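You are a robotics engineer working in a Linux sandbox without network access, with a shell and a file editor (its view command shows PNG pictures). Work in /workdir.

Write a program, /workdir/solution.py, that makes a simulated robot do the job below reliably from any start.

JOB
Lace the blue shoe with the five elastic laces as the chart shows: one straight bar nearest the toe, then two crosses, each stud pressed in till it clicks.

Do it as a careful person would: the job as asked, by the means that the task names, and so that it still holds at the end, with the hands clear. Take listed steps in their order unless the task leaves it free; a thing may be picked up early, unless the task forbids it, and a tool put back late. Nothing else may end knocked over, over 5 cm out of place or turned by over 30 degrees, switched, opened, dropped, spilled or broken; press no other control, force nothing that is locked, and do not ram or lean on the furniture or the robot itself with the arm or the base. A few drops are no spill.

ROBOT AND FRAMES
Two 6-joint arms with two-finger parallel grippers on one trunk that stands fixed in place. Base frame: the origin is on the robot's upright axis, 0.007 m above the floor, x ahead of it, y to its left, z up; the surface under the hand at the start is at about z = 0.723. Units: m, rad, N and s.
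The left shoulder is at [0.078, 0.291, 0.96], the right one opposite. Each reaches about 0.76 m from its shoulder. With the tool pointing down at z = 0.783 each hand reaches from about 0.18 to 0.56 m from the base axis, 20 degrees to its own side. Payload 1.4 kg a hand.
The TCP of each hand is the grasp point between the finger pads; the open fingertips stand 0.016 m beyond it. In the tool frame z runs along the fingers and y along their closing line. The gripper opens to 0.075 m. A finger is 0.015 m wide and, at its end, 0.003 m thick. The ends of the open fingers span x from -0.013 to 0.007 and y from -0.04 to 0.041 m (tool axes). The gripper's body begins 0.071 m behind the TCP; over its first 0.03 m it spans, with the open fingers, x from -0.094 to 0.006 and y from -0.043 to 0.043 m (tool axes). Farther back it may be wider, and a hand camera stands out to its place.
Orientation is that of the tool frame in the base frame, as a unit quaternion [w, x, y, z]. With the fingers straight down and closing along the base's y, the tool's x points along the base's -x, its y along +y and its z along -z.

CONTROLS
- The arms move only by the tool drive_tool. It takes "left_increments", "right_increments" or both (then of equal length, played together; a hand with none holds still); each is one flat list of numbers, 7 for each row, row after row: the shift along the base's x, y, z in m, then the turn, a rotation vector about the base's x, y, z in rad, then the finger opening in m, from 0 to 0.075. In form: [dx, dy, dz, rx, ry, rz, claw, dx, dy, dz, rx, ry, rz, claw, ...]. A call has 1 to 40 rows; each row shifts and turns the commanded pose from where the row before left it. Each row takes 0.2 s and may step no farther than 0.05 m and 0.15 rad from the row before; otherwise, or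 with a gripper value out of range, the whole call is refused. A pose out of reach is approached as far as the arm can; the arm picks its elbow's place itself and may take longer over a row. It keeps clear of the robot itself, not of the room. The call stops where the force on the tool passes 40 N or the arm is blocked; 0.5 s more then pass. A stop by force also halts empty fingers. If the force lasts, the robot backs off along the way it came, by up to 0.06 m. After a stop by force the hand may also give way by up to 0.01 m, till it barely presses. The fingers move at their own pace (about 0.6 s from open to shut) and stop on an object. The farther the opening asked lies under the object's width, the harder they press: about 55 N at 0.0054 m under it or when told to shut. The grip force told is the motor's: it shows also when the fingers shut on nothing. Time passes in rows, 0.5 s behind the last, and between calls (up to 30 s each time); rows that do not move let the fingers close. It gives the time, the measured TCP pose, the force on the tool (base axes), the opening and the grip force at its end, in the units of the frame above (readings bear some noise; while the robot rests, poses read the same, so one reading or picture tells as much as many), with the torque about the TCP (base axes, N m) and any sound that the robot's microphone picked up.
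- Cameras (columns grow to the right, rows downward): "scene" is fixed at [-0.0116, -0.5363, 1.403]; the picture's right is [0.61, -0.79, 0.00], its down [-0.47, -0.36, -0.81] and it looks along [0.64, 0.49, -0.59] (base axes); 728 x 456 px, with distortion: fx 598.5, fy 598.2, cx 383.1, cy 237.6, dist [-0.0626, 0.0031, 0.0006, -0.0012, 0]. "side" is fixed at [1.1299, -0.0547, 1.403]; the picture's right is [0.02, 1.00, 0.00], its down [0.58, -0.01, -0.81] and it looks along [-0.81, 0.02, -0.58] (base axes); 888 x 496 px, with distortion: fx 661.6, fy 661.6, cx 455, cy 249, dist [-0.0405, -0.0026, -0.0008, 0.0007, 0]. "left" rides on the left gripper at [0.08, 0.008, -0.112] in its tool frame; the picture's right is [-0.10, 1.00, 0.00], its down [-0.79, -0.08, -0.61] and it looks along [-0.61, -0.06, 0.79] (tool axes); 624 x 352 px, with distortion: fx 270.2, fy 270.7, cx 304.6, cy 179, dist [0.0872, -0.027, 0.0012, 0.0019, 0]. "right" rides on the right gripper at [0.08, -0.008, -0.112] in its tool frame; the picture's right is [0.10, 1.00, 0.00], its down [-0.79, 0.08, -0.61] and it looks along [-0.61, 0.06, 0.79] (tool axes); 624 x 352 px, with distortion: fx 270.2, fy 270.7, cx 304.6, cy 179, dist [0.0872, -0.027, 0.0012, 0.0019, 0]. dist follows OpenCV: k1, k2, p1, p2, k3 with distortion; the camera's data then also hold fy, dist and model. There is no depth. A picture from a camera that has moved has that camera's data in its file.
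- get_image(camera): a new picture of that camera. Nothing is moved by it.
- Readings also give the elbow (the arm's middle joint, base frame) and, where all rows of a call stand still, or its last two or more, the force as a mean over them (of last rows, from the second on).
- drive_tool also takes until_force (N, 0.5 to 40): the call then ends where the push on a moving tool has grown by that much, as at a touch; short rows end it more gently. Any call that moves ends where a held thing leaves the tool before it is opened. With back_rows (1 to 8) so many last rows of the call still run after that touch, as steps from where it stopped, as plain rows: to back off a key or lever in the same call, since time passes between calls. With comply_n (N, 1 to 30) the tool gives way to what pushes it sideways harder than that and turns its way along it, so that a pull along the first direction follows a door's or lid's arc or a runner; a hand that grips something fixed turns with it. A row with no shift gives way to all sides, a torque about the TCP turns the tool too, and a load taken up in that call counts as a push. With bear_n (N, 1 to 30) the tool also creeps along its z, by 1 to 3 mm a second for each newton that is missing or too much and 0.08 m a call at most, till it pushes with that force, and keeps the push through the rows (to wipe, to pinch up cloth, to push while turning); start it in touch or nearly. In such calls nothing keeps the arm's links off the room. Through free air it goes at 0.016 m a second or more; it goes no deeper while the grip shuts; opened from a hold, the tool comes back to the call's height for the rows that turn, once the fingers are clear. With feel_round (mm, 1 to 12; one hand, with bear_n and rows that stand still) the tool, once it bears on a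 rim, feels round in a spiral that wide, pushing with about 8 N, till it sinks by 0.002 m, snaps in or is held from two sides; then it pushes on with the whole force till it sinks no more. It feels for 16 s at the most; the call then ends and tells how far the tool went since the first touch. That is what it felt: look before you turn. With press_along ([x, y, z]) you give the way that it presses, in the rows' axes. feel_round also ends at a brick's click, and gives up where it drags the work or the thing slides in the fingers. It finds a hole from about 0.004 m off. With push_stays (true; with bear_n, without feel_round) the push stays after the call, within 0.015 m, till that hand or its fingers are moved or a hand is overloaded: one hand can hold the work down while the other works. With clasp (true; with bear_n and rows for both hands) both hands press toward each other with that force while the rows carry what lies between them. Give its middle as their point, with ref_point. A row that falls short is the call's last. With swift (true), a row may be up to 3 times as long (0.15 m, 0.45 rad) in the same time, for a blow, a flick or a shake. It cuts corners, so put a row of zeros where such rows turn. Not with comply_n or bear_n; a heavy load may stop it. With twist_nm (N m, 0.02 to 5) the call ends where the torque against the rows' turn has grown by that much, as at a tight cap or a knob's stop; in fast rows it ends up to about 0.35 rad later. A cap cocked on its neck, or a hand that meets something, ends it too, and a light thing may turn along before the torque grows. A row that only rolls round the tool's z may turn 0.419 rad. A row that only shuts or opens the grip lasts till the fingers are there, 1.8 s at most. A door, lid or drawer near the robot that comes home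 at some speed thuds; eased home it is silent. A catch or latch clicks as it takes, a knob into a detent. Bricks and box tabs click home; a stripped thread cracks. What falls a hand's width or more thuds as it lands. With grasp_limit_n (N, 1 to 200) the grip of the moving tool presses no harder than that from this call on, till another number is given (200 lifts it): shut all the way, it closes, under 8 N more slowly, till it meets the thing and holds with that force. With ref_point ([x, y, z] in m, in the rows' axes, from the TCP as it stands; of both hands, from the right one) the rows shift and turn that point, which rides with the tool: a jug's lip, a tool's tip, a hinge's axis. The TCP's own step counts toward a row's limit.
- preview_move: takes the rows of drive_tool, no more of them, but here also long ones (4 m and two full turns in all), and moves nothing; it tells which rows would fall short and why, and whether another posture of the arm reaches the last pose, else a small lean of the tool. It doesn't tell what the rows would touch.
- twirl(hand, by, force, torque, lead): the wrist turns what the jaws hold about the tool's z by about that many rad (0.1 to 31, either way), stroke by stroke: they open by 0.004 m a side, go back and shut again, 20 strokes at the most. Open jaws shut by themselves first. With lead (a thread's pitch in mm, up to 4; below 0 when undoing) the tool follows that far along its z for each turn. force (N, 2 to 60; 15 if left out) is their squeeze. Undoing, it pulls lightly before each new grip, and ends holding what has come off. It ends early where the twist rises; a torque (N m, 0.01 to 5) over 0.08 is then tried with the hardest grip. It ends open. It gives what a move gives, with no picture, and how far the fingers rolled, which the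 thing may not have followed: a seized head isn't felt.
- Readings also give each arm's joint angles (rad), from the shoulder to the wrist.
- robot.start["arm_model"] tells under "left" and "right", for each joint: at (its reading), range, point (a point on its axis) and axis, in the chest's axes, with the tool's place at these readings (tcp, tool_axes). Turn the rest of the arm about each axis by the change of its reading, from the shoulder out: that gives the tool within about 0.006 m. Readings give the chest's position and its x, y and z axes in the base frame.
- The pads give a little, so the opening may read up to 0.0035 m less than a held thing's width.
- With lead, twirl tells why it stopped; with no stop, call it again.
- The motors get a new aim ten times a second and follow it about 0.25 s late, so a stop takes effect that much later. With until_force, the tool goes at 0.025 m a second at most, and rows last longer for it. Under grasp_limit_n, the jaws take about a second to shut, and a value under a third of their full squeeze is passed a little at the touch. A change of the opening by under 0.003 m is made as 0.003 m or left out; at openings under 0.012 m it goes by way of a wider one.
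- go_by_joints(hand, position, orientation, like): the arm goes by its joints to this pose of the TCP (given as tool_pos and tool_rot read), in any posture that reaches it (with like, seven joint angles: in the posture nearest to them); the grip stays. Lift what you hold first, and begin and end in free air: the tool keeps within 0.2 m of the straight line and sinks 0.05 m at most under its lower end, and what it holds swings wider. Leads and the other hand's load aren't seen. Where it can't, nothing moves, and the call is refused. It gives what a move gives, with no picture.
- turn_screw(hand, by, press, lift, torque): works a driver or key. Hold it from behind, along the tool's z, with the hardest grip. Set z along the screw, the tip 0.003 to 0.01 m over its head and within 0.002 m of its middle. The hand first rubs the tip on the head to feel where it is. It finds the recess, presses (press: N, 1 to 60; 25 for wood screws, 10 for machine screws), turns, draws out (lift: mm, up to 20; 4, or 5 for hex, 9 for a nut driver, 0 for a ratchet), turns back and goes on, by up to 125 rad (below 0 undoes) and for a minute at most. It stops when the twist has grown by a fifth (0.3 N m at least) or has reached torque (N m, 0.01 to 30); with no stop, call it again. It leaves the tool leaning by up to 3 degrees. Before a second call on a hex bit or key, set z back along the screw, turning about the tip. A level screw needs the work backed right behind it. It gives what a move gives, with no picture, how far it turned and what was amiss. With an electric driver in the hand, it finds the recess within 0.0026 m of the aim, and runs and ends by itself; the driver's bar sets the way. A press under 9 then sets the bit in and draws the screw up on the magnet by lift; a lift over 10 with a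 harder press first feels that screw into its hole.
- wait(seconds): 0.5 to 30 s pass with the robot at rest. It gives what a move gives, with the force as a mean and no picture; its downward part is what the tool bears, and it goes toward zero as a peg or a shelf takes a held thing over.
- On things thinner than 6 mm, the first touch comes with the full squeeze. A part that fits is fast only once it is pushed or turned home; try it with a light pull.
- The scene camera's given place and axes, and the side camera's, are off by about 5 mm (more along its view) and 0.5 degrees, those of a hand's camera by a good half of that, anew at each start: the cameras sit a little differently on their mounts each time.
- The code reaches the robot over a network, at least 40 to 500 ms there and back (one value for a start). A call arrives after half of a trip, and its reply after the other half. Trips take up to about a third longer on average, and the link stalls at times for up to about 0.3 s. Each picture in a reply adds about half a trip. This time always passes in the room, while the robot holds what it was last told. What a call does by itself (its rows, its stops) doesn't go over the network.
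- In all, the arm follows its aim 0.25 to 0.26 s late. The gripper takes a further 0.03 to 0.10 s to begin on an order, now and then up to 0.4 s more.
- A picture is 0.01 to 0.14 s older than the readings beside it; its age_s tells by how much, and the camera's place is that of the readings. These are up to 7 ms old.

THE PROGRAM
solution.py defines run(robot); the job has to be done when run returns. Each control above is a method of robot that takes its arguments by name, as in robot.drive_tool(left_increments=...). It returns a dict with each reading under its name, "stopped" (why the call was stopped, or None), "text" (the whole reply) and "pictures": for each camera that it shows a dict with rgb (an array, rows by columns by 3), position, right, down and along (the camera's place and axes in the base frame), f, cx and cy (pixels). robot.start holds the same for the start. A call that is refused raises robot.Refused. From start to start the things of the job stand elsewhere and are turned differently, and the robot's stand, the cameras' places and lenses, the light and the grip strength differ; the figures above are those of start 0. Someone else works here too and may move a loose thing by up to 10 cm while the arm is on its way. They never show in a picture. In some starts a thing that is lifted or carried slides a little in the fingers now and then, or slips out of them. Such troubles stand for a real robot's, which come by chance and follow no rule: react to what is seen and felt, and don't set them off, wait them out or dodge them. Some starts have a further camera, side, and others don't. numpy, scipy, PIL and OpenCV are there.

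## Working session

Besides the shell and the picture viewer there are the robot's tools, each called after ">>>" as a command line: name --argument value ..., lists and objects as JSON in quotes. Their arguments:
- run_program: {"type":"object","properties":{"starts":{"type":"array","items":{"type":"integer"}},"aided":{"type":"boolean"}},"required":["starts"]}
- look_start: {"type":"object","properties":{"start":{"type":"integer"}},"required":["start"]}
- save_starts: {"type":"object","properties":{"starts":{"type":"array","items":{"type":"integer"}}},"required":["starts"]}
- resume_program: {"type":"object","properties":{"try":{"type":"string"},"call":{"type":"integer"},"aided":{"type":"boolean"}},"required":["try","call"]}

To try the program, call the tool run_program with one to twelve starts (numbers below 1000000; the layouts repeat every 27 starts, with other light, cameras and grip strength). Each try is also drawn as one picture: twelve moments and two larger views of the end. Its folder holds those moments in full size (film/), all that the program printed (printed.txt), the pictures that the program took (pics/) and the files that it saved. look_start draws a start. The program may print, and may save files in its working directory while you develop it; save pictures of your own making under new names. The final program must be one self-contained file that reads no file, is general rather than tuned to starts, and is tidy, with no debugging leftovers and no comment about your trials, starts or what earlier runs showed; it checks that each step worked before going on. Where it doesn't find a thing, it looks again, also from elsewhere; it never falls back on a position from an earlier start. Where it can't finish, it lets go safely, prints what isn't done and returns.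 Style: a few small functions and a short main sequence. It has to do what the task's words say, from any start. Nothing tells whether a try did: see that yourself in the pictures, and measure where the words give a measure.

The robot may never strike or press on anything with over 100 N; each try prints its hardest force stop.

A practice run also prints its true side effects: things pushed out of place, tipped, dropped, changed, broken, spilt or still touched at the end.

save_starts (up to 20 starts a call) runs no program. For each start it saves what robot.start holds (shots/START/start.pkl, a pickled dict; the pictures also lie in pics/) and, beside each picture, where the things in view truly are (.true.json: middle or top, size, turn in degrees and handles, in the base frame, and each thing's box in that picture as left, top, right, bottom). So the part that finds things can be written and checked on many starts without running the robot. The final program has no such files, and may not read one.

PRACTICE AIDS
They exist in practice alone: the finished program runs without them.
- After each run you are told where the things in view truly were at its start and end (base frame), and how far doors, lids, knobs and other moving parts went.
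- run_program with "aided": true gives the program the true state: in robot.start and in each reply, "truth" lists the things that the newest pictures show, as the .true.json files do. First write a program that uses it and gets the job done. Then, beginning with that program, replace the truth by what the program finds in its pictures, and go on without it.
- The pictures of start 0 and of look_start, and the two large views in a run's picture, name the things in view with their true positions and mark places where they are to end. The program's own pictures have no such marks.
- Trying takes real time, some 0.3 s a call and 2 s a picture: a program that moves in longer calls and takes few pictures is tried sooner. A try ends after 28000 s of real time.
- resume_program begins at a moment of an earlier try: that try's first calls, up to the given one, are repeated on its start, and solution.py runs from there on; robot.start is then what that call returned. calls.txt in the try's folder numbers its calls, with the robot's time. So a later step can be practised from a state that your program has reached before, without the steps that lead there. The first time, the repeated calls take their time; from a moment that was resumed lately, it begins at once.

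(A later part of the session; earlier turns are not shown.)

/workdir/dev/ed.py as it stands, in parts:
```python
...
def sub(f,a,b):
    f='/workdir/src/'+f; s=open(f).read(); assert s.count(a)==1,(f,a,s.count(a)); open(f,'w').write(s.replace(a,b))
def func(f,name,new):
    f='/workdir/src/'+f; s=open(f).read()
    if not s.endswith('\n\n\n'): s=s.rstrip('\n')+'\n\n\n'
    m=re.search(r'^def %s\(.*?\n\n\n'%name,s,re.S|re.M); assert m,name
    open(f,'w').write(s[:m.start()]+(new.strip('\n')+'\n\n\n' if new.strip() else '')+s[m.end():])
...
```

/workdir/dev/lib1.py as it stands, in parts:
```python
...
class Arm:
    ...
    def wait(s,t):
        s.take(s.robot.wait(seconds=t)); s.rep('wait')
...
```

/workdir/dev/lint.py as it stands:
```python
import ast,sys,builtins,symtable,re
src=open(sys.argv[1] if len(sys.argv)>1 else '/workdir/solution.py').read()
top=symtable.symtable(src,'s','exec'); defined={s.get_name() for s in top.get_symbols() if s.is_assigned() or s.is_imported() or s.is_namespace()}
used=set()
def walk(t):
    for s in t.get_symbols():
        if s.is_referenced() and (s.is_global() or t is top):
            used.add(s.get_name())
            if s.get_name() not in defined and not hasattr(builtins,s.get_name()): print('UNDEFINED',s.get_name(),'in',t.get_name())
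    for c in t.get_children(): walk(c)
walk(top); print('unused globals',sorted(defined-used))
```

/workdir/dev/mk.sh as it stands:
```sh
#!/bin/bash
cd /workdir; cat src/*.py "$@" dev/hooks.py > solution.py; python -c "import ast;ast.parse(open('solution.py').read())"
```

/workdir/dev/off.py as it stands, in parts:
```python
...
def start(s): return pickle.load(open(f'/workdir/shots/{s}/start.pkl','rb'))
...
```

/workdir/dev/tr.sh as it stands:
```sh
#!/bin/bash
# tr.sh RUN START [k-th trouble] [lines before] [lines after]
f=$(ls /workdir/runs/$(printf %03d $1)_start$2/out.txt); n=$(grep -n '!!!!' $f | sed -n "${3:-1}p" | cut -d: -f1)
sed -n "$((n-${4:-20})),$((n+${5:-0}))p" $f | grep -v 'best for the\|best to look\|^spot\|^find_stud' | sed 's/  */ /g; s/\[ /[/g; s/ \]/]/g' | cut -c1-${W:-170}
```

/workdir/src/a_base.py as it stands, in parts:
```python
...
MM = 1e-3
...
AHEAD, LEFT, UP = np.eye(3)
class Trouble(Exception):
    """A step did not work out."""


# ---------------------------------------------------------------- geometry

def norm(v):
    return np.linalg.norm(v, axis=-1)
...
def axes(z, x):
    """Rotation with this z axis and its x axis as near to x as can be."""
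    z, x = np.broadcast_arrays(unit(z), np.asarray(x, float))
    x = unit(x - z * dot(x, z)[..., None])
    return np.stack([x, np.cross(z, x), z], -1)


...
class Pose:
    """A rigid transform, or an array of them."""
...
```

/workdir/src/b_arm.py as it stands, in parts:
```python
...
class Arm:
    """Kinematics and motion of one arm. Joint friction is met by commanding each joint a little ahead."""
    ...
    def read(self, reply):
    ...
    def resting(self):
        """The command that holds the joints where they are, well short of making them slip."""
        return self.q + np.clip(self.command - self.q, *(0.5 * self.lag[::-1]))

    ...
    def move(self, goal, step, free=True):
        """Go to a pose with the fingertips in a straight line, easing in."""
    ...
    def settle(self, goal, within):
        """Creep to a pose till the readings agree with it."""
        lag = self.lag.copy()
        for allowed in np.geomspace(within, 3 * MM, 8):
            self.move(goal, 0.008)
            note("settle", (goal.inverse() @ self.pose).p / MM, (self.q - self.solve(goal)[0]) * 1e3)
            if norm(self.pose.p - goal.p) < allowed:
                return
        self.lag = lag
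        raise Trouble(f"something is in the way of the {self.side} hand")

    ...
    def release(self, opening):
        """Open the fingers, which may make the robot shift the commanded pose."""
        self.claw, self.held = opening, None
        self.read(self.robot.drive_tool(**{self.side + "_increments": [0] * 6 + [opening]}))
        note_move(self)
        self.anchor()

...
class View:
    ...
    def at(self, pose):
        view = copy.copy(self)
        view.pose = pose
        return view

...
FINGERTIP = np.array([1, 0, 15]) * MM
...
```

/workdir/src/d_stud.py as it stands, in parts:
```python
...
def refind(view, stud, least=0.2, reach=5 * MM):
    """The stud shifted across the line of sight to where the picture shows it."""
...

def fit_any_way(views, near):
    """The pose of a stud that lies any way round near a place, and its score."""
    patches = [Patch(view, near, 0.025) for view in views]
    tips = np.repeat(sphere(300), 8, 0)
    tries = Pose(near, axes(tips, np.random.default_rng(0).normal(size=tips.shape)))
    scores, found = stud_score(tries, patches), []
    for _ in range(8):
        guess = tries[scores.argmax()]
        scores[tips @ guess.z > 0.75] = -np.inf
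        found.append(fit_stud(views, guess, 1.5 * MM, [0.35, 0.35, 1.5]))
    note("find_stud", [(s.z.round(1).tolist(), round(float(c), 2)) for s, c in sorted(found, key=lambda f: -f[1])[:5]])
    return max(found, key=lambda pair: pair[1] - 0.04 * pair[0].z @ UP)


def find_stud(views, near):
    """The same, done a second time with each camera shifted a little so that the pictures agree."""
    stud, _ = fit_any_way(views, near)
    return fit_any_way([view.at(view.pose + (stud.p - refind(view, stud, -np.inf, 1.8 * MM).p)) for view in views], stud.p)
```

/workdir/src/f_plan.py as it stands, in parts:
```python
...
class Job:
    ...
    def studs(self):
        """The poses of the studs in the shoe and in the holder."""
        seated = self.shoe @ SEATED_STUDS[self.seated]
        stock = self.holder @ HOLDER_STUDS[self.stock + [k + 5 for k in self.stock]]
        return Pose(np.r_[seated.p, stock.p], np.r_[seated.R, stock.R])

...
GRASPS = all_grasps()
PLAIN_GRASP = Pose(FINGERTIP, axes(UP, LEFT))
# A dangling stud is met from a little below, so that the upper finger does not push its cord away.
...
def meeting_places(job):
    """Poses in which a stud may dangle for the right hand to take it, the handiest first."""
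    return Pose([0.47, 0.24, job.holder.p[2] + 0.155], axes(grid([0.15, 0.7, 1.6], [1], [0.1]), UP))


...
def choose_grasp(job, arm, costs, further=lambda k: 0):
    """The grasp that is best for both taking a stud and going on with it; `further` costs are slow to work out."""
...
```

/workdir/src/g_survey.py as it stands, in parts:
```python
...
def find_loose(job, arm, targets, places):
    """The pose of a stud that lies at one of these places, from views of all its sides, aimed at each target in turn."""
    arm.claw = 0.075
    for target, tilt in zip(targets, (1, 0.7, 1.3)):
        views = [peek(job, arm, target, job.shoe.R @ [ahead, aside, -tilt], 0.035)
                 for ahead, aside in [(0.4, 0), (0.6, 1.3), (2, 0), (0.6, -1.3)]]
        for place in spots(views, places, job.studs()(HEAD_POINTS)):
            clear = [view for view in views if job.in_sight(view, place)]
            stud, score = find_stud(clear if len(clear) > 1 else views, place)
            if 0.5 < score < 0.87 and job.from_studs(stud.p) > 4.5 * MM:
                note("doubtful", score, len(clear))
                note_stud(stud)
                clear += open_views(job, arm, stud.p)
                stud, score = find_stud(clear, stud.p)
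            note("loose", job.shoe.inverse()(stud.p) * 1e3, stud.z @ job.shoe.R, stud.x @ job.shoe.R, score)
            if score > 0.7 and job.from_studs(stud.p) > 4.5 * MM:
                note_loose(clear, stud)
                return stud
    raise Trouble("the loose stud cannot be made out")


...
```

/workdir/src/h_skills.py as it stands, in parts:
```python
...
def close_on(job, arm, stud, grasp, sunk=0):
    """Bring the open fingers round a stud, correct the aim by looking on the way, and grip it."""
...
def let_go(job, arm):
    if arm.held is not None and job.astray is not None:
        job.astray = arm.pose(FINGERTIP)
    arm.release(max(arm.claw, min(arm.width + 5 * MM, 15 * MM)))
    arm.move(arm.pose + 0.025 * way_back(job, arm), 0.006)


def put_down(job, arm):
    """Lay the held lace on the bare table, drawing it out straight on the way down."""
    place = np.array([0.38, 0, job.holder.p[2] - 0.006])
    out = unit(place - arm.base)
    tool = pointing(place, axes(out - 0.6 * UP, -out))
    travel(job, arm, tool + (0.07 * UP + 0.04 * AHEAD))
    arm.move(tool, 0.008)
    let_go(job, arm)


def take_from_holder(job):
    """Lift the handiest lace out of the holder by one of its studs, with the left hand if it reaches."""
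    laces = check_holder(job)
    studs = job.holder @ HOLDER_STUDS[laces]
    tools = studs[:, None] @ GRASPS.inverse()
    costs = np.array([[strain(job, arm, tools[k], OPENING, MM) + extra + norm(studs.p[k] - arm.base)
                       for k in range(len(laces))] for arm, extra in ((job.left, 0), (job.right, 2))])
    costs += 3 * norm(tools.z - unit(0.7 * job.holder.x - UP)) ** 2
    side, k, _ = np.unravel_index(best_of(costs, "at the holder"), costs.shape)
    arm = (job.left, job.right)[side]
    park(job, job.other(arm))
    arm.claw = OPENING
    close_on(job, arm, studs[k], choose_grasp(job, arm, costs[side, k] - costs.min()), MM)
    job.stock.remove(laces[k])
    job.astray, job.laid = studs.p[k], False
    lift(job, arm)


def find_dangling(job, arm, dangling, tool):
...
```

View /workdir/v/a.jpg

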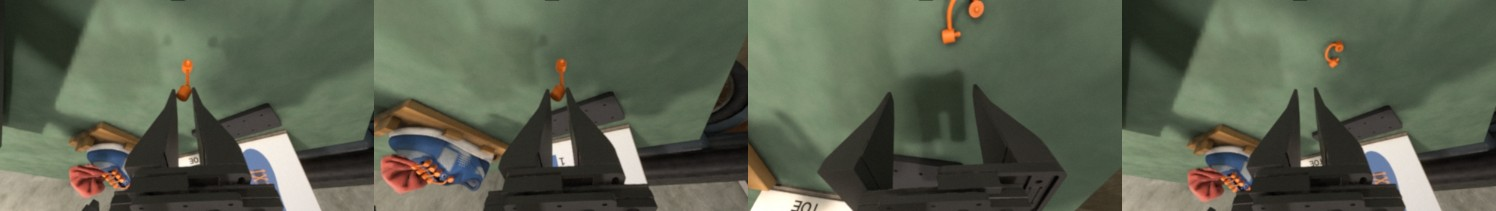

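```bash
cd /workdir && cat > /tmp/e.py <<'E'
exec(open('/workdir/dev/ed.py').read())
sub('f_plan.py','PLAIN_GRASP = Pose(FINGERTIP, axes(UP, LEFT))','PLAIN_GRASP = Pose(FINGERTIP, axes(UP, -LEFT))')
sub('f_plan.py','[0.47, 0.24, job.holder.p[2] + 0.155]','[0.51, 0.24, job.holder.p[2] + 0.19]')
sub('h_skills.py','''    arm.move(tool, 0.008)
    let_go(job, arm)
''','''    arm.move(tool, 0.008)
    arm.claw = 0.035
    let_go(job, arm)
''')
sub('d_stud.py','''def fit_any_way(views, near):
    """The pose of a stud that lies any way round near a place, and its score."""''','''def fit_any_way(views, near, likely):
    """The pose of a stud that lies any way round near a place, and its score; `likely` breaks ties for its peg's way."""''')
sub('d_stud.py','pair[1] - 0.04 * pair[0].z @ UP','pair[1] + 0.04 * pair[0].z @ likely')
func('d_stud.py','find_stud','''def find_stud(views, near, likely):
    """The same, done a second time with each camera shifted a little so that the pictures agree."""
    stud, _ = fit_any_way(views, near, likely)
    views = [view.at(view.pose + (stud.p - refind(view, stud, -np.inf, 1.8 * MM).p)) for view in views]
    return fit_any_way(views, stud.p, likely)
''')
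sub('g_survey.py','''            stud, score = find_stud(clear if len(clear) > 1 else views, place)''','''            likely = UP if place[2] < job.holder.p[2] - 0.006 else -UP
            stud, score = find_stud(clear if len(clear) > 1 else views, place, likely)''')
sub('g_survey.py','find_stud(clear, stud.p)','find_stud(clear, stud.p, likely)')
sub('h_skills.py','''    close_on(job, arm, studs[k], choose_grasp(job, arm, costs[side, k] - costs.min()), MM)
''','''    try:
        close_on(job, arm, studs[k], choose_grasp(job, arm, costs[side, k] - costs.min()), MM)
    except Blocked:
        job.holder += 1.5 * MM * UP  # the fingers have met it, so it stands higher than it looked
        raise
''')
sub('a_base.py','''    """A step did not work out."""
''','''    """A step did not work out."""


class Blocked(Trouble):
    """A hand has met something on its way."""
''')
sub('b_arm.py','raise Trouble(f"something is in the way','raise Blocked(f"something is in the way')
E
python /tmp/e.py; dev/tr.sh 47 65 1 24 0 | grep -v '^settle'; echo; dev/tr.sh 47 52 1 24 0 | grep -v '^settle'; echo; W=260 dev/tr.sh 47 52 2 28 0 | grep -v '^settle'
```

```text
grasp [4.7 0. 13.] [1. 0. 0.] [-0. 0.97 0.26] reach 0.673 0.0 [0.64 -0. -0.77]
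 [314] r t=795.3 lag [-9 27 -18 15 -25 -15] F [-10.7, 7.9, 0.8] w 0.02 0.1 
 [315] r t=797.7 lag [8 27 -15 -3 -24 16] F [-9.4, 5.2, 0.5] w 0.02 0.1 
 [316] r t=799.3 lag [5 18 11 3 -24 -11] F [-8.8, 6.4, 1.4] w 0.02 0.0 
 [317] r t=800.9 lag [4 -38 23 -28 -12 24] F [-2.0, 1.8, -2.4] w 0.02 0.0 
 [318] r t=802.8 lag [4 -42 16 -15 -12 20] F [8.4, -6.4, -1.7] w 0.02 0.0 
 [319] r t=804.4 lag [5 -38 1 15 -12 -18] F [9.6, -7.3, -2.7] w 0.02 0.1 
refind [0.5 2.99 0.21] 1.012
 [321] r t=806.4 lag [9 32 -18 15 -23 14] F [-12.5, 7.0, 0.7] w 0.02 0.0 
 [322] r t=808.0 lag [6 28 -11 12 -12 -10] F [-9.9, 6.9, 0.3] w 0.02 0.1 
refind [0.25 1.74 0.17] 1.123
 [324] r t=809.9 lag [11 19 3 5 -23 21] F [-11.9, 6.9, 1.5] w 0.02 0.0 
 [325] r t=811.5 lag [11 -47 24 -29 -13 19] F [3.0, -2.6, -1.0] w 0.02 0.0 
 [326] r t=813.7 lag [10 -20 39 -15 -10 10] F [-3.3, 2.0, -0.7] w 0.0 42.9 
!!!! TROUBLE the right hand holds no stud check_held<close_on<take_loose<take_from_shoe<advance<lace

refind [-0. -0.27 -0.03] 0.948
refind [-0.09 0.09 -0.] 0.867
refind [0. -0.45 0.] 1.008
refind [0.36 0.36 -0.02] 1.005
loose [36.63 -15.43 39.73] [0.04 -0.58 -0.81] [-0.5 0.69 -0.52] 0.957
 ERR true-believed [0.61 1.9 2.22] tilt 36 vs 36
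 best to take hold of the stud 0.144
grasp [0.96 0. 15.75] [0.17 0. 0.98] [0. 1. -0.] reach 0.132 -0.0 [-0. 0. -1.]
 [324] r t=877.0 lag [10 25 -16 12 22 -15] F [-5.6, -1.9, -0.1] w 0.02 0.0 
 [325] r t=879.5 lag [-10 31 8 -10 21 -12] F [-1.2, 0.2, 3.4] w 0.02 0.0 
refind [0.25 0.25 0.03] 0.918
 [327] r t=881.9 lag [-9 33 7 -8 24 -13] F [0.1, 1.6, 2.4] w 0.02 0.0 
refind [0. 0. 0.] 0.955
 [329] r t=884.1 lag [-8 33 8 -7 26 -15] F [0.1, 0.6, 2.7] w 0.02 0.1 
 [330] r t=886.2 lag [-6 15 6 -5 12 -8] F [-0.1, 1.1, 2.1] w 0.0 40.9 
!!!! TROUBLE the right hand holds no stud check_held<close_on<take_loose<take_from_shoe<advance<lace

refind [-0.09 -0.18 -0.01] 0.815
refind [-0.09 -0.09 -0.01] 0.936
refind [-0.18 -0.09 -0.01] 0.91
refind [0.45 0.36 0.01] 0.796
loose [25.94 -34.42 23.89] [0.28 -0.18 -0.94] [0.26 0.96 -0.1] 0.876
 ERR true-believed [-0.21 0.56 1.67] tilt 17 vs 19
 best to take hold of the stud 0.431
grasp [3.13 0. 16.97] [-0.34 0. 0.94] [0.81 0.5 0.3] reach 0.17 0.0 [-0. 0. -1.]
 [351] r t=948.8 lag [-10 26 -18 12 -19 -16] F [-8.4, 3.2, -1.9] w 0.02 0.2 
 [352] r t=951.2 lag [11 27 18 -16 16 14] F [0.1, -0.8, 3.4] w 0.02 0.1 
refind [0.25 -0.25 -0.04] 0.718
 [354] r t=953.7 lag [10 24 25 -22 -22 16] F [0.1, -1.1, 3.3] w 0.02 0.2 
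refind [-0.25 -0. 0.] 0.711
 [356] r t=956.0 lag [10 25 17 -15 -20 14] F [1.2, -1.6, 2.8] w 0.02 0.2 
 [357] r t=958.0 lag [7 12 9 -8 -11 8] F [0.8, -0.8, 2.1] w 0.01 55.7 
held [2.61 0. 16.12] [-0.34 0. 0.94] 0.194 moved -0.4
 ERR true-believed [0.05 -0.28 2.17] tilt 17 vs 19
 [359] r t=960.6 lag [-6 25 -18 10 -10 -12] F [-1.9, 0.6, 0.2] w 0.0 43.3 stopped in row 6 (right hand): the held thing left the tool; the commanded pose is now the measured one ['stopped in row 6 (right hand): the held thing left the tool; the commanded pose 
!!!! TROUBLE the right arm was stopped drive<follow<move<take_loose<take_from_shoe<advance<lace
```

```bash
cd /workdir && cat > dev/inj.py <<'E'


# dev: let the first lace slip out at a chosen moment, and stop after it is in
_drive, _advance, INJ = Arm.drive, advance, {}
def drive_(self, commands, claws=()):
    names = [f.name for f in traceback.extract_stack()]
    if 'mode' not in INJ:
        INJ['mode'] = MODES[int(self.robot.start['pictures']['scene']['rgb'].sum()) % len(MODES)]; print('MODE', INJ['mode'])
    where, side, frac = INJ['mode']
    if 'done' not in INJ and self.holding and self.side == side and where in names and len(commands) > 8:
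        INJ['done'] = 1; k = max(1, int(frac * (len(commands) - 5)))
        _drive(self, commands[:k])
        held = self.held; self.release(0.03); self.robot.wait(seconds=1); self.claw = 0; self.held = held
        _drive(self, [self.resting()] * 5)
        raise Trouble("slipped (injected)")
    _drive(self, commands, claws)
Arm.drive = drive_
def advance(job):
    if len(job.seated) >= STOP_AT: raise Trouble("enough for the test")
    _advance(job)
STOP_AT = 2
MODES = [('lift', 'left', 1), ('hand_over', 'left', 0.1), ('hand_over', 'left', 1), ('lay_across', 'right', 0.3), ('lay_across', 'right', 0.45), ('lay_across', 'right', 0.6), ('lay_across', 'right', 0.75), ('lay_across', 'right', 1), ('hover', 'right', 0.7)]
E
dev/mk.sh; python dev/lint.py
```

```text
UNDEFINED SAVED in note_resume
unused globals ['contextlib', 'time']
```

>>> run_program --starts '[59,64,1001,2002,3003,4004,5005,6006,7007,8008,9009,10010]' --aided true

```text
start 59: the program ran to its end; ended at 1437 s after 598 calls; force stops 0; side effects: none; picture: runs/049_start59/film.png
truly, at the start (base frame, m): orange elastic lace middle [0.529, 0.218, 0.755]; lace stud middle [0.501, 0.204, 0.755], turned -65.0 degrees; lace stud middle [0.557, 0.231, 0.755], turned 115.0 degrees; orange elastic lace middle [0.547, 0.18, 0.755]; lace stud middle [0.519, 0.166, 0.755], turned -65.0 degrees; lace stud middle [0.575, 0.193, 0.755], turned 115.0 degrees; orange elastic lace middle [0.565, 0.142, 0.755]; lace stud middle [0.537, 0.128, 0.755], turned -65.0 degrees; lace stud middle [0.593, 0.155, 0.755], turned 115.0 degrees; orange elastic lace middle [0.583, 0.104, 0.755]; lace stud middle [0.555, 0.09, 0.755], turned -65.0 degrees; lace stud middle [0.611, 0.117, 0.755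], turned 115.0 degrees; orange elastic lace middle [0.601, 0.066, 0.755]; lace stud middle [0.573, 0.052, 0.755], turned -65.0 degrees; lace stud middle [0.629, 0.079, 0.755], turned 115.0 degrees; blue shoe tongue middle [0.546, -0.333, 0.839], turned to -6.5 degrees (shut -43.0, open 0.0)
truly, at the end (base frame, m): orange elastic lace middle [0.529, 0.218, 0.755]; lace stud middle [0.501, 0.204, 0.755], turned -65.0 degrees; lace stud middle [0.557, 0.231, 0.755], turned 115.0 degrees; orange elastic lace middle [0.527, -0.33, 0.845]; lace stud middle [0.511, -0.35, 0.841], turned -43.0 degrees; lace stud middle [0.535, -0.308, 0.85], turned 146.0 degrees; orange elastic lace middle [0.507, -0.325, 0.833]; lace stud middle [0.497, -0.347, 0.833], turned -20.0 degrees; lace stud middle [0.505, -0.303, 0.833], turned 170.0 degrees; orange elastic lace middle [0.526, -0.328, 0.844]; lace stud middle [0.527, -0.352, 0.85], turned 16.0 degrees; lace stud middle [0.52, -0.305, 0.841], turned -166.0 degrees; orange elastic lace middle [0.601, 0.066, 0.755]; lace stud middle [0.574, 0.053, 0.755], turned -65.0 degrees; lace stud middle [0.629, 0.079, 0.755], turned 115.0 degrees; lace holder middle [0.565, 0.142, 0.745], turned -65.0 degrees
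truly, parts that move: blue shoe tongue turns from -43 (shut) to 0 (open) degrees: -6.5 at the start, -6.5 to -6.5 on the way, -6.5 at the end
Trying again: the laces in the holder cannot be made out.
Trying again: the laces in the holder cannot be made out.
Trying again: the laces in the holder cannot be made out.
Trying again: the laces in the holder cannot be made out.
Trying again: the laces in the holder cannot be made out.
Trying again: the laces in the holder cannot be made out.
Trying again: the laces in the holder cannot be made out.
Trying again: the laces in the holder cannot be made out.
Trying again: the laces in the holder cannot be made out.
Trying again: the laces in the holder cannot be made out.
_TROUBLES', 9): raise RuntimeError('enough')
                                                       ^^^^^^^^^^^^^^^^^^^^^^^^^^^^
RuntimeError: enough

start 64: the program ran to its end; ended at 2787 s after 1026 calls; force stops 1, the hardest at 40 N; side effects: elastic a is still touched; picture: runs/049_start64/film.png
truly, at the start (base frame, m): orange elastic lace middle [0.578, 0.19, 0.754]; lace stud middle [0.548, 0.185, 0.754], turned -81.0 degrees; lace stud middle [0.609, 0.195, 0.754], turned 99.0 degrees; orange elastic lace middle [0.585, 0.148, 0.754]; lace stud middle [0.554, 0.143, 0.754], turned -81.0 degrees; lace stud middle [0.615, 0.153, 0.754], turned 99.0 degrees; orange elastic lace middle [0.592, 0.107, 0.754]; lace stud middle [0.561, 0.102, 0.754], turned -81.0 degrees; lace stud middle [0.622, 0.112, 0.754], turned 99.0 degrees; orange elastic lace middle [0.598, 0.065, 0.754]; lace stud middle [0.568, 0.061, 0.754], turned -81.0 degrees; lace stud middle [0.629, 0.07, 0.754], turned 99.0 degrees; orange elastic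 lace middle [0.605, 0.024, 0.754]; lace stud middle [0.574, 0.019, 0.754], turned -81.0 degrees; lace stud middle [0.636, 0.029, 0.754], turned 99.0 degrees; blue shoe tongue middle [0.514, -0.325, 0.838], turned to -6.5 degrees (shut -43.0, open 0.0)
truly, at the end (base frame, m): orange elastic lace middle [0.479, -0.326, 0.829]; lace stud middle [0.476, -0.347, 0.832], turned 6.0 degrees; lace stud middle [0.475, -0.303, 0.832], turned -179.0 degrees; orange elastic lace middle [0.501, -0.324, 0.842]; lace stud middle [0.491, -0.347, 0.84], turned -24.0 degrees; lace stud middle [0.505, -0.301, 0.848], turned 151.0 degrees; orange elastic lace middle [0.503, -0.323, 0.846]; lace stud middle [0.506, -0.347, 0.848], turned 12.0 degrees; lace stud middle [0.49, -0.302, 0.839], turned -153.0 degrees; orange elastic lace middle [0.533, -0.323, 0.861]; lace stud middle [0.522, -0.347, 0.856], turned -22.0 degrees; lace stud middle [0.538, -0.299, 0.857], turned 161.0 degrees; orange elastic lace middle [0.511, -0.319, 0.85]; lace stud middle [0.492, -0.32, 0.832], turned -21.0 degrees; lace stud middle [0.521, -0.301, 0.856], turned -162.0 degrees; blue shoe tongue middle [0.523, -0.324, 0.835], turned to -8.7 degrees (shut -43.0, open 0.0)
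truly, parts that move: blue shoe tongue turns from -43 (shut) to 0 (open) degrees: -6.5 at the start, -14.2 to -6.3 on the way, -8.7 at the end
Trying again: something is in the way of the right hand.
Trying again: the right arm was stopped.
Taking a new grip: the stud cannot be brought to its eyelet in this grip.
Trying again: the right hand holds no stud.
Trying again: the right hand holds no stud.
Trying again: there is no room for the right hand to get there.
Trying again: the right hand holds no stud.
Trying again: the right hand holds no stud.
Trying again: the right hand holds no stud.
Trying again: something is in the way of the right hand.
_TROUBLES', 9): raise RuntimeError('enough')
                                                       ^^^^^^^^^^^^^^^^^^^^^^^^^^^^
RuntimeError: enough

start 1001: the program ran to its end; ended at 1929 s after 739 calls; force stops 0; side effects: elastic a is still touched; elastic a is still touched; elastic is still touched; picture: runs/049_start1001/film.png
truly, at the start (base frame, m): orange elastic lace middle [0.612, 0.054, 0.737]; lace stud middle [0.586, 0.069, 0.737], turned -121.0 degrees; lace stud middle [0.639, 0.038, 0.737], turned 59.0 degrees; orange elastic lace middle [0.591, 0.017, 0.737]; lace stud middle [0.564, 0.033, 0.737], turned -121.0 degrees; lace stud middle [0.618, 0.002, 0.737], turned 59.0 degrees; orange elastic lace middle [0.569, -0.019, 0.737]; lace stud middle [0.543, -0.003, 0.737], turned -121.0 degrees; lace stud middle [0.596, -0.034, 0.737], turned 59.0 degrees; orange elastic lace middle [0.548, -0.055, 0.737]; lace stud middle [0.521, -0.039, 0.737], turned -121.0 degrees; lace stud middle [0.574, -0.071, 0.737], turned 59.0 degrees; orange elastic lace middle [0.526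, -0.091, 0.737]; lace stud middle [0.5, -0.075, 0.737], turned -121.0 degrees; lace stud middle [0.553, -0.107, 0.737], turned 59.0 degrees; blue shoe tongue middle [0.43, -0.387, 0.821], turned to -6.5 degrees (shut -43.0, open 0.0)
truly, at the end (base frame, m): orange elastic lace middle [0.44, -0.389, 0.841]; lace stud middle [0.426, -0.411, 0.84], turned -30.0 degrees; lace stud middle [0.454, -0.369, 0.841], turned 147.0 degrees; orange elastic lace middle [0.411, -0.384, 0.826]; lace stud middle [0.395, -0.403, 0.824], turned -37.0 degrees; lace stud middle [0.422, -0.363, 0.831], turned 155.0 degrees; orange elastic lace middle [0.387, -0.378, 0.812]; lace stud middle [0.381, -0.399, 0.815], turned -16.0 degrees; lace stud middle [0.392, -0.355, 0.815], turned 166.0 degrees; orange elastic lace middle [0.406, -0.383, 0.825]; lace stud middle [0.41, -0.407, 0.832], turned 30.0 degrees; lace stud middle [0.407, -0.359, 0.823], turned -172.0 degrees; orange elastic lace middle [0.442, -0.395, 0.843]; lace stud middle [0.439, -0.421, 0.841], turned -54.0 degrees; lace stud middle [0.438, -0.367, 0.84], turned -175.0 degrees; blue shoe tongue middle [0.432, -0.389, 0.821], turned to -6.4 degrees (shut -43.0, open 0.0)
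truly, parts that move: blue shoe tongue turns from -43 (shut) to 0 (open) degrees: -6.5 at the start, -6.6 to -6.4 on the way, -6.4 at the end
Trying again: the right arm was stopped.
Trying again: the right hand holds no stud.
Taking a new grip: the stud cannot be brought to its eyelet in this grip.
Taking a new grip: the stud cannot be brought to its eyelet in this grip.
Taking a new grip: the stud cannot be brought to its eyelet in this grip.
Taking a new grip: the stud cannot be brought to its eyelet in this grip.
Taking a new grip: the stud cannot be brought to its eyelet in this grip.
Taking a new grip: the stud cannot be brought to its eyelet in this grip.
Taking a new grip: the stud cannot be brought to its eyelet in this grip.
Taking a new grip: the stud cannot be brought to its eyelet in this grip.
_TROUBLES', 9): raise RuntimeError('enough')
                                                       ^^^^^^^^^^^^^^^^^^^^^^^^^^^^
RuntimeError: enough

start 2002: the program ran to its end; ended at 1770 s after 666 calls; force stops 0; side effects: none; picture: runs/049_start2002/film.png
truly, at the start (base frame, m): orange elastic lace middle [0.565, 0.062, 0.737]; lace stud middle [0.534, 0.061, 0.737], turned -89.0 degrees; lace stud middle [0.596, 0.062, 0.737], turned 91.0 degrees; orange elastic lace middle [0.566, 0.02, 0.737]; lace stud middle [0.535, 0.019, 0.737], turned -89.0 degrees; lace stud middle [0.597, 0.02, 0.737], turned 91.0 degrees; orange elastic lace middle [0.567, -0.022, 0.737]; lace stud middle [0.536, -0.023, 0.737], turned -89.0 degrees; lace stud middle [0.598, -0.022, 0.737], turned 91.0 degrees; orange elastic lace middle [0.568, -0.064, 0.737]; lace stud middle [0.537, -0.065, 0.737], turned -89.0 degrees; lace stud middle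 [0.599, -0.064, 0.737], turned 91.0 degrees; orange elastic lace middle [0.569, -0.106, 0.737]; lace stud middle [0.538, -0.107, 0.737], turned -89.0 degrees; lace stud middle [0.6, -0.106, 0.737], turned 91.0 degrees; blue shoe tongue middle [0.413, -0.471, 0.821], turned to -6.5 degrees (shut -43.0, open 0.0)
truly, at the end (base frame, m): orange elastic lace middle [0.376, -0.456, 0.814]; lace stud middle [0.364, -0.475, 0.815], turned -27.0 degrees; lace stud middle [0.38, -0.433, 0.816], turned 172.0 degrees; orange elastic lace middle [0.396, -0.463, 0.827]; lace stud middle [0.377, -0.481, 0.824], turned -48.0 degrees; lace stud middle [0.409, -0.444, 0.832], turned 134.0 degrees; orange elastic lace middle [0.398, -0.463, 0.83]; lace stud middle [0.392, -0.486, 0.832], turned -11.0 degrees; lace stud middle [0.395, -0.438, 0.823], turned -179.0 degrees; orange elastic lace middle [0.425, -0.474, 0.845]; lace stud middle [0.406, -0.492, 0.84], turned -39.0 degrees; lace stud middle [0.44, -0.454, 0.841], turned 142.0 degrees; orange elastic lace middle [0.425, -0.475, 0.847]; lace stud middle [0.422, -0.5, 0.842], turned 5.0 degrees; lace stud middle [0.424, -0.45, 0.84], turned 178.0 degrees; blue shoe tongue middle [0.416, -0.471, 0.821], turned to -6.7 degrees (shut -43.0, open 0.0)
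truly, parts that move: blue shoe tongue turns from -43 (shut) to 0 (open) degrees: -6.5 at the start, -6.7 to -6.4 on the way, -6.7 at the end
All ten studs have clicked home.

start 3003: the program ran to its end; ended at 1814 s after 709 calls; force stops 0; side effects: none; picture: runs/049_start3003/film.png
truly, at the start (base frame, m): orange elastic lace middle [0.601, 0.125, 0.756]; lace stud middle [0.57, 0.128, 0.756], turned -96.0 degrees; lace stud middle [0.632, 0.122, 0.756], turned 84.0 degrees; orange elastic lace middle [0.597, 0.083, 0.756]; lace stud middle [0.566, 0.086, 0.756], turned -96.0 degrees; lace stud middle [0.628, 0.08, 0.756], turned 84.0 degrees; orange elastic lace middle [0.593, 0.042, 0.756]; lace stud middle [0.562, 0.045, 0.756], turned -96.0 degrees; lace stud middle [0.623, 0.038, 0.756], turned 84.0 degrees; orange elastic lace middle [0.588, 0.0, 0.756]; lace stud middle [0.558, 0.003, 0.756], turned -96.0 degrees; lace stud middle [0.619, -0.003, 0.756], turned 84.0 degrees; orange elastic lace middle [0.584, -0.042, 0.756]; lace stud middle [0.553, -0.039, 0.756], turned -96.0 degrees; lace stud middle [0.615, -0.045, 0.756], turned 84.0 degrees; lace holder middle [0.593, 0.042, 0.747], turned -96.0 degrees
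truly, at the end (base frame, m): orange elastic lace middle [0.543, -0.317, 0.849]; lace stud middle [0.548, -0.34, 0.851], turned 24.0 degrees; lace stud middle [0.53, -0.295, 0.842], turned -154.0 degrees; orange elastic lace middle [0.521, -0.319, 0.833]; lace stud middle [0.517, -0.341, 0.834], turned -7.0 degrees; lace stud middle [0.515, -0.296, 0.834], turned -177.0 degrees; orange elastic lace middle [0.543, -0.317, 0.846]; lace stud middle [0.532, -0.34, 0.843], turned -21.0 degrees; lace stud middle [0.546, -0.294, 0.851], turned 157.0 degrees; orange elastic lace middle [0.575, -0.314, 0.862]; lace stud middle [0.566, -0.338, 0.865], turned -16.0 degrees; lace stud middle [0.578, -0.291, 0.86], turned 164.0 degrees; orange elastic lace middle [0.584, -0.042, 0.756]; lace stud middle [0.553, -0.039, 0.756], turned -96.0 degrees; lace stud middle [0.615, -0.045, 0.756], turned 84.0 degrees; blue shoe tongue middle [0.563, -0.316, 0.84], turned to -6.4 degrees (shut -43.0, open 0.0)
truly, parts that move: blue shoe tongue turns from -43 (shut) to 0 (open) degrees: -6.5 at the start, -6.6 to -6.4 on the way, -6.4 at the end
Trying again: the right hand holds no stud.
Trying again: the right hand cannot reach there.
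Taking a new grip: the stud cannot be brought to its eyelet in this grip.
Taking a new grip: something is in the way of the right hand.
Taking a new grip: the stud cannot be brought to its eyelet in this grip.
Taking a new grip: the stud cannot be brought to its eyelet in this grip.
Taking a new grip: the stud cannot be brought to its eyelet in this grip.
untimeError('enough regrips')
                                                      ^^^^^^^^^^^^^^^^^^^^^^^^^^^^^^^^^^^^
RuntimeError: enough regrips

start 4004: the program ran to its end; ended at 1944 s after 828 calls; force stops 0; side effects: none; picture: runs/049_start4004/film.png
truly, at the start (base frame, m): orange elastic lace middle [0.563, 0.218, 0.748]; lace stud middle [0.532, 0.217, 0.748], turned -89.0 degrees; lace stud middle [0.594, 0.218, 0.748], turned 91.0 degrees; orange elastic lace middle [0.563, 0.176, 0.748]; lace stud middle [0.532, 0.175, 0.748], turned -89.0 degrees; lace stud middle [0.594, 0.176, 0.748], turned 91.0 degrees; orange elastic lace middle [0.564, 0.134, 0.748]; lace stud middle [0.533, 0.133, 0.748], turned -89.0 degrees; lace stud middle [0.595, 0.134, 0.748], turned 91.0 degrees; orange elastic lace middle [0.564, 0.092, 0.748]; lace stud middle [0.533, 0.091, 0.748], turned -89.0 degrees; lace stud middle [0.595, 0.092, 0.748], turned 91.0 degrees; orange elastic lace middle [0.565, 0.05, 0.748]; lace stud middle [0.534, 0.049, 0.748], turned -89.0 degrees; lace stud middle [0.596, 0.05, 0.748], turned 91.0 degrees; blue shoe tongue middle [0.53, -0.332, 0.832], turned to -6.5 degrees (shut -43.0, open 0.0)
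truly, at the end (base frame, m): orange elastic lace middle [0.49, -0.34, 0.825]; lace stud middle [0.489, -0.361, 0.826], turned 9.0 degrees; lace stud middle [0.483, -0.317, 0.826], turned -174.0 degrees; orange elastic lace middle [0.512, -0.336, 0.838]; lace stud middle [0.504, -0.359, 0.834], turned -20.0 degrees; lace stud middle [0.513, -0.312, 0.842], turned 159.0 degrees; orange elastic lace middle [0.511, -0.335, 0.837]; lace stud middle [0.519, -0.358, 0.843], turned 16.0 degrees; lace stud middle [0.498, -0.314, 0.834], turned -149.0 degrees; orange elastic lace middle [0.541, -0.332, 0.853]; lace stud middle [0.535, -0.355, 0.851], turned -16.0 degrees; lace stud middle [0.546, -0.306, 0.852], turned 164.0 degrees; orange elastic lace middle [0.543, -0.331, 0.857]; lace stud middle [0.553, -0.355, 0.853], turned 30.0 degrees; lace stud middle [0.529, -0.31, 0.851], turned -155.0 degrees; blue shoe tongue middle [0.533, -0.333, 0.832], turned to -6.9 degrees (shut -43.0, open 0.0)
truly, parts that move: blue shoe tongue turns from -43 (shut) to 0 (open) degrees: -6.5 at the start, -6.9 to -6.5 on the way, -6.9 at the end
Trying again: the right hand holds no stud.
Taking a new grip: something is in the way of the right hand.
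Trying again: the laces in the holder cannot be made out.
Trying again: the laces in the holder cannot be made out.
Trying again: something is in the way of the right hand.
All ten studs have clicked home.

start 5005: the program ran to its end; ended at 2671 s after 990 calls; force stops 0; side effects: none; picture: runs/049_start5005/film.png
truly, at the start (base frame, m): orange elastic lace middle [0.578, 0.19, 0.741]; lace stud middle [0.548, 0.185, 0.741], turned -81.0 degrees; lace stud middle [0.609, 0.195, 0.741], turned 99.0 degrees; orange elastic lace middle [0.585, 0.149, 0.741]; lace stud middle [0.554, 0.144, 0.741], turned -81.0 degrees; lace stud middle [0.615, 0.153, 0.741], turned 99.0 degrees; orange elastic lace middle [0.592, 0.107, 0.741]; lace stud middle [0.561, 0.102, 0.741], turned -81.0 degrees; lace stud middle [0.622, 0.112, 0.741], turned 99.0 degrees; orange elastic lace middle [0.598, 0.066, 0.741]; lace stud middle [0.568, 0.061, 0.741], turned -81.0 degrees; lace stud middle [0.629, 0.071, 0.741], turned 99.0 degrees; orange elastic lace middle [0.605, 0.024, 0.741]; lace stud middle [0.574, 0.019, 0.741], turned -81.0 degrees; lace stud middle [0.635, 0.029, 0.741], turned 99.0 degrees; blue shoe tongue middle [0.514, -0.325, 0.825], turned to -6.5 degrees (shut -43.0, open 0.0)
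truly, at the end (base frame, m): orange elastic lace middle [0.474, -0.327, 0.818]; lace stud middle [0.47, -0.349, 0.82], turned 0.0 degrees; lace stud middle [0.469, -0.304, 0.82], turned 178.0 degrees; orange elastic lace middle [0.496, -0.327, 0.831]; lace stud middle [0.485, -0.349, 0.828], turned -39.0 degrees; lace stud middle [0.499, -0.303, 0.836], turned 153.0 degrees; orange elastic lace middle [0.498, -0.326, 0.836]; lace stud middle [0.5, -0.349, 0.837], turned -48.0 degrees; lace stud middle [0.484, -0.303, 0.827], turned -157.0 degrees; orange elastic lace middle [0.526, -0.324, 0.846]; lace stud middle [0.517, -0.348, 0.844], turned -24.0 degrees; lace stud middle [0.532, -0.3, 0.845], turned 160.0 degrees; orange elastic lace middle [0.526, -0.326, 0.847]; lace stud middle [0.533, -0.35, 0.846], turned 26.0 degrees; lace stud middle [0.516, -0.303, 0.844], turned -162.0 degrees; blue shoe tongue middle [0.517, -0.325, 0.825], turned to -7.0 degrees (shut -43.0, open 0.0)
truly, parts that move: blue shoe tongue turns from -43 (shut) to 0 (open) degrees: -6.5 at the start, -7 to -6.2 on the way, -7 at the end
Trying again: the right hand cannot reach there.
Trying again: the right hand holds no stud.
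Trying again: the right hand holds no stud.
Trying again: something is in the way of the right hand.
Trying again: something is in the way of the right hand.
Trying again: something is in the way of the right hand.
Taking a new grip: the peg keeps missing its eyelet.
All ten studs have clicked home.

start 6006: the program ran to its end; ended at 1705 s after 650 calls; force stops 0; side effects: none; picture: runs/049_start6006/film.png
truly, at the start (base frame, m): orange elastic lace middle [0.655, 0.131, 0.75]; lace stud middle [0.627, 0.142, 0.75], turned -112.0 degrees; lace stud middle [0.684, 0.119, 0.75], turned 68.0 degrees; orange elastic lace middle [0.64, 0.092, 0.75]; lace stud middle [0.611, 0.103, 0.75], turned -112.0 degrees; lace stud middle [0.668, 0.08, 0.75], turned 68.0 degrees; orange elastic lace middle [0.624, 0.053, 0.75]; lace stud middle [0.595, 0.064, 0.75], turned -112.0 degrees; lace stud middle [0.653, 0.041, 0.75], turned 68.0 degrees; orange elastic lace middle [0.608, 0.014, 0.75]; lace stud middle [0.579, 0.025, 0.75], turned -112.0 degrees; lace stud middle [0.637, 0.002, 0.75], turned 68.0 degrees; orange elastic lace middle [0.592, -0.025, 0.75]; lace stud middle [0.564, -0.013, 0.75], turned -112.0 degrees; lace stud middle [0.621, -0.037, 0.75], turned 68.0 degrees; blue shoe tongue middle [0.482, -0.379, 0.834], turned to -6.5 degrees (shut -43.0, open 0.0)
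truly, at the end (base frame, m): orange elastic lace middle [0.495, -0.381, 0.856]; lace stud middle [0.479, -0.402, 0.853], turned -35.0 degrees; lace stud middle [0.506, -0.36, 0.854], turned 149.0 degrees; orange elastic lace middle [0.464, -0.375, 0.84]; lace stud middle [0.448, -0.395, 0.837], turned -33.0 degrees; lace stud middle [0.474, -0.354, 0.845], turned 143.0 degrees; orange elastic lace middle [0.441, -0.37, 0.827]; lace stud middle [0.434, -0.391, 0.829], turned -14.0 degrees; lace stud middle [0.444, -0.347, 0.829], turned 166.0 degrees; orange elastic lace middle [0.465, -0.374, 0.843]; lace stud middle [0.463, -0.398, 0.845], turned 1.0 degrees; lace stud middle [0.459, -0.35, 0.836], turned -171.0 degrees; orange elastic lace middle [0.497, -0.383, 0.859]; lace stud middle [0.496, -0.408, 0.855], turned -8.0 degrees; lace stud middle [0.49, -0.358, 0.853], turned -171.0 degrees; blue shoe tongue middle [0.485, -0.38, 0.835], turned to -6.3 degrees (shut -43.0, open 0.0)
truly, parts that move: blue shoe tongue turns from -43 (shut) to 0 (open) degrees: -6.5 at the start, -6.5 to -6 on the way, -6.3 at the end
Taking a new grip: something is in the way of the right hand.
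All ten studs have clicked home.

start 7007: the program ran to its end; ended at 1703 s after 644 calls; force stops 0; side effects: none; picture: runs/049_start7007/film.png
truly, at the start (base frame, m): orange elastic lace middle [0.646, 0.087, 0.748]; lace stud middle [0.62, 0.104, 0.748], turned -123.0 degrees; lace stud middle [0.672, 0.07, 0.748], turned 57.0 degrees; orange elastic lace middle [0.623, 0.052, 0.748]; lace stud middle [0.597, 0.069, 0.748], turned -123.0 degrees; lace stud middle [0.649, 0.035, 0.748], turned 57.0 degrees; orange elastic lace middle [0.6, 0.017, 0.748]; lace stud middle [0.574, 0.034, 0.748], turned -123.0 degrees; lace stud middle [0.626, 0.0, 0.748], turned 57.0 degrees; orange elastic lace middle [0.577, -0.018, 0.748]; lace stud middle [0.551, -0.001, 0.748], turned -123.0 degrees; lace stud middle [0.603, -0.035, 0.748], turned 57.0 degrees; orange elastic lace middle [0.554, -0.053, 0.748]; lace stud middle [0.528, -0.037, 0.748], turned -123.0 degrees; lace stud middle [0.58, -0.07, 0.748], turned 57.0 degrees; blue shoe tongue middle [0.477, -0.368, 0.832], turned to -6.5 degrees (shut -43.0, open 0.0)
truly, at the end (base frame, m): orange elastic lace middle [0.49, -0.37, 0.856]; lace stud middle [0.493, -0.395, 0.853], turned -12.0 degrees; lace stud middle [0.483, -0.345, 0.851], turned -169.0 degrees; orange elastic lace middle [0.489, -0.369, 0.854]; lace stud middle [0.476, -0.391, 0.851], turned -30.0 degrees; lace stud middle [0.499, -0.346, 0.852], turned 155.0 degrees; orange elastic lace middle [0.456, -0.364, 0.836]; lace stud middle [0.46, -0.388, 0.843], turned 18.0 degrees; lace stud middle [0.451, -0.341, 0.834], turned -164.0 degrees; orange elastic lace middle [0.439, -0.362, 0.826]; lace stud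 middle [0.43, -0.384, 0.827], turned -14.0 degrees; lace stud middle [0.436, -0.339, 0.826], turned 175.0 degrees; orange elastic lace middle [0.457, -0.365, 0.837]; lace stud middle [0.445, -0.386, 0.835], turned -21.0 degrees; lace stud middle [0.466, -0.343, 0.843], turned 143.0 degrees; blue shoe tongue middle [0.48, -0.368, 0.832], turned to -6.5 degrees (shut -43.0, open 0.0)
truly, parts that move: blue shoe tongue turns from -43 (shut) to 0 (open) degrees: -6.5 at the start, -6.6 to -6.5 on the way, -6.5 at the end
All ten studs have clicked home.

start 8008: the program ran to its end; ended at 1568 s after 676 calls; force stops 0; side effects: none; picture: runs/049_start8008/film.png
truly, at the start (base frame, m): orange elastic lace middle [0.579, 0.087, 0.739]; lace stud middle [0.548, 0.091, 0.739], turned -97.0 degrees; lace stud middle [0.609, 0.083, 0.739], turned 83.0 degrees; orange elastic lace middle [0.573, 0.046, 0.739]; lace stud middle [0.543, 0.05, 0.739], turned -97.0 degrees; lace stud middle [0.604, 0.042, 0.739], turned 83.0 degrees; orange elastic lace middle [0.568, 0.004, 0.739]; lace stud middle [0.537, 0.008, 0.739], turned -97.0 degrees; lace stud middle [0.599, 0.0, 0.739], turned 83.0 degrees; orange elastic lace middle [0.562, -0.038, 0.739]; lace stud middle [0.532, -0.034, 0.739], turned -97.0 degrees; lace stud middle [0.593, -0.042, 0.739], turned 83.0 degrees; orange elastic lace middle [0.557, -0.079, 0.739]; lace stud middle [0.526, -0.075, 0.739], turned -97.0 degrees; lace stud middle [0.588, -0.083, 0.739], turned 83.0 degrees; blue shoe tongue middle [0.478, -0.421, 0.823], turned to -6.5 degrees (shut -43.0, open 0.0)
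truly, at the end (base frame, m): orange elastic lace middle [0.436, -0.411, 0.814]; lace stud middle [0.429, -0.431, 0.817], turned -20.0 degrees; lace stud middle [0.442, -0.388, 0.817], turned 150.0 degrees; orange elastic lace middle [0.461, -0.418, 0.829]; lace stud middle [0.443, -0.436, 0.825], turned -39.0 degrees; lace stud middle [0.471, -0.396, 0.833], turned 141.0 degrees; orange elastic lace middle [0.461, -0.416, 0.833]; lace stud middle [0.458, -0.44, 0.833], turned 2.0 degrees; lace stud middle [0.456, -0.392, 0.825], turned -173.0 degrees; orange elastic lace middle [0.49, -0.425, 0.845]; lace stud middle [0.473, -0.445, 0.842], turned -37.0 degrees; lace stud middle [0.503, -0.404, 0.843], turned 147.0 degrees; orange elastic lace middle [0.487, -0.425, 0.845]; lace stud middle [0.489, -0.451, 0.843], turned 11.0 degrees; lace stud middle [0.486, -0.401, 0.841], turned 174.0 degrees; blue shoe tongue middle [0.481, -0.423, 0.823], turned to -6.4 degrees (shut -43.0, open 0.0)
truly, parts that move: blue shoe tongue turns from -43 (shut) to 0 (open) degrees: -6.5 at the start, -6.6 to -6.3 on the way, -6.4 at the end
All ten studs have clicked home.

start 9009: the program ran to its end; ended at 1541 s after 649 calls; force stops 0; side effects: none; picture: runs/049_start9009/film.png
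truly, at the start (base frame, m): orange elastic lace middle [0.573, 0.26, 0.751]; lace stud middle [0.543, 0.254, 0.751], turned -79.0 degrees; lace stud middle [0.604, 0.266, 0.751], turned 101.0 degrees; orange elastic lace middle [0.582, 0.219, 0.751]; lace stud middle [0.551, 0.213, 0.751], turned -79.0 degrees; lace stud middle [0.612, 0.225, 0.751], turned 101.0 degrees; orange elastic lace middle [0.59, 0.178, 0.751]; lace stud middle [0.559, 0.172, 0.751], turned -79.0 degrees; lace stud middle [0.62, 0.184, 0.751], turned 101.0 degrees; orange elastic lace middle [0.598, 0.137, 0.751]; lace stud middle [0.568, 0.13, 0.751], turned -79.0 degrees; lace stud middle [0.628, 0.143, 0.751], turned 101.0 degrees; orange elastic lace middle [0.606, 0.095, 0.751]; lace stud middle [0.576, 0.089, 0.751], turned -79.0 degrees; lace stud middle [0.637, 0.101, 0.751], turned 101.0 degrees; lace holder middle [0.59, 0.178, 0.741], turned -79.0 degrees
truly, at the end (base frame, m): orange elastic lace middle [0.573, -0.229, 0.827]; lace stud middle [0.575, -0.251, 0.829], turned 13.0 degrees; lace stud middle [0.566, -0.206, 0.829], turned -172.0 degrees; orange elastic lace middle [0.596, -0.223, 0.841]; lace stud middle [0.59, -0.248, 0.837], turned -24.0 degrees; lace stud middle [0.595, -0.2, 0.846], turned 163.0 degrees; orange elastic lace middle [0.596, -0.223, 0.843]; lace stud middle [0.605, -0.245, 0.846], turned 42.0 degrees; lace stud middle [0.581, -0.203, 0.837], turned -145.0 degrees; orange elastic lace middle [0.626, -0.217, 0.857]; lace stud middle [0.621, -0.242, 0.854], turned -7.0 degrees; lace stud middle [0.627, -0.192, 0.855], turned 172.0 degrees; orange elastic lace middle [0.606, 0.095, 0.751]; lace stud middle [0.576, 0.089, 0.751], turned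 -79.0 degrees; lace stud middle [0.637, 0.101, 0.751], turned 101.0 degrees; blue shoe tongue middle [0.617, -0.219, 0.835], turned to -6.4 degrees (shut -43.0, open 0.0)
truly, parts that move: blue shoe tongue turns from -43 (shut) to 0 (open) degrees: -6.5 at the start, -6.6 to -6.3 on the way, -6.4 at the end
Taking a new grip: there is no room for the right hand to get there.
Trying again: there is no room to look.
Trying again: there is no room to look.
Trying again: there is no room to look.
Trying again: there is no room to look.
Trying again: there is no room to look.
Trying again: there is no room to look.
Trying again: there is no room to look.
Trying again: there is no room to look.
Trying again: there is no room to look.
_TROUBLES', 9): raise RuntimeError('enough')
                                                       ^^^^^^^^^^^^^^^^^^^^^^^^^^^^
RuntimeError: enough

start 10010: the program ran to its end; ended at 1734 s after 617 calls; force stops 0; side effects: none; picture: runs/049_start10010/film.png
truly, at the start (base frame, m): orange elastic lace middle [0.565, 0.003, 0.75]; lace stud middle [0.535, 0.005, 0.75], turned -93.0 degrees; lace stud middle [0.596, 0.001, 0.75], turned 87.0 degrees; orange elastic lace middle [0.563, -0.039, 0.75]; lace stud middle [0.532, -0.037, 0.75], turned -93.0 degrees; lace stud middle [0.594, -0.041, 0.75], turned 87.0 degrees; orange elastic lace middle [0.561, -0.081, 0.75]; lace stud middle [0.53, -0.079, 0.75], turned -93.0 degrees; lace stud middle [0.592, -0.082, 0.75], turned 87.0 degrees; orange elastic lace middle [0.559, -0.123, 0.75]; lace stud middle [0.528, -0.121, 0.75], turned -93.0 degrees; lace stud middle [0.59, -0.124, 0.75], turned 87.0 degrees; orange elastic lace middle [0.557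, -0.165, 0.75]; lace stud middle [0.526, -0.163, 0.75], turned -93.0 degrees; lace stud middle [0.587, -0.166, 0.75], turned 87.0 degrees; blue shoe tongue middle [0.465, -0.376, 0.834], turned to -6.5 degrees (shut -43.0, open 0.0)
truly, at the end (base frame, m): orange elastic lace middle [0.421, -0.369, 0.826]; lace stud middle [0.414, -0.389, 0.829], turned -15.0 degrees; lace stud middle [0.424, -0.345, 0.828], turned 170.0 degrees; orange elastic lace middle [0.444, -0.372, 0.839]; lace stud middle [0.429, -0.392, 0.837], turned -39.0 degrees; lace stud middle [0.454, -0.351, 0.845], turned 144.0 degrees; orange elastic lace middle [0.446, -0.373, 0.842]; lace stud middle [0.444, -0.396, 0.845], turned -4.0 degrees; lace stud middle [0.439, -0.348, 0.836], turned -171.0 degrees; orange elastic lace middle [0.472, -0.377, 0.854]; lace stud middle [0.459, -0.399, 0.853], turned -30.0 degrees; lace stud middle [0.486, -0.357, 0.854], turned 132.0 degrees; orange elastic lace middle [0.473, -0.38, 0.856]; lace stud middle [0.476, -0.405, 0.856], turned 14.0 degrees; lace stud middle [0.469, -0.355, 0.853], turned -178.0 degrees; blue shoe tongue middle [0.465, -0.377, 0.835], turned to -6.2 degrees (shut -43.0, open 0.0)
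truly, parts that move: blue shoe tongue turns from -43 (shut) to 0 (open) degrees: -6.5 at the start, -6.6 to -6.1 on the way, -6.2 at the end
Trying again: the right hand holds no stud.
All ten studs have clicked home.
```

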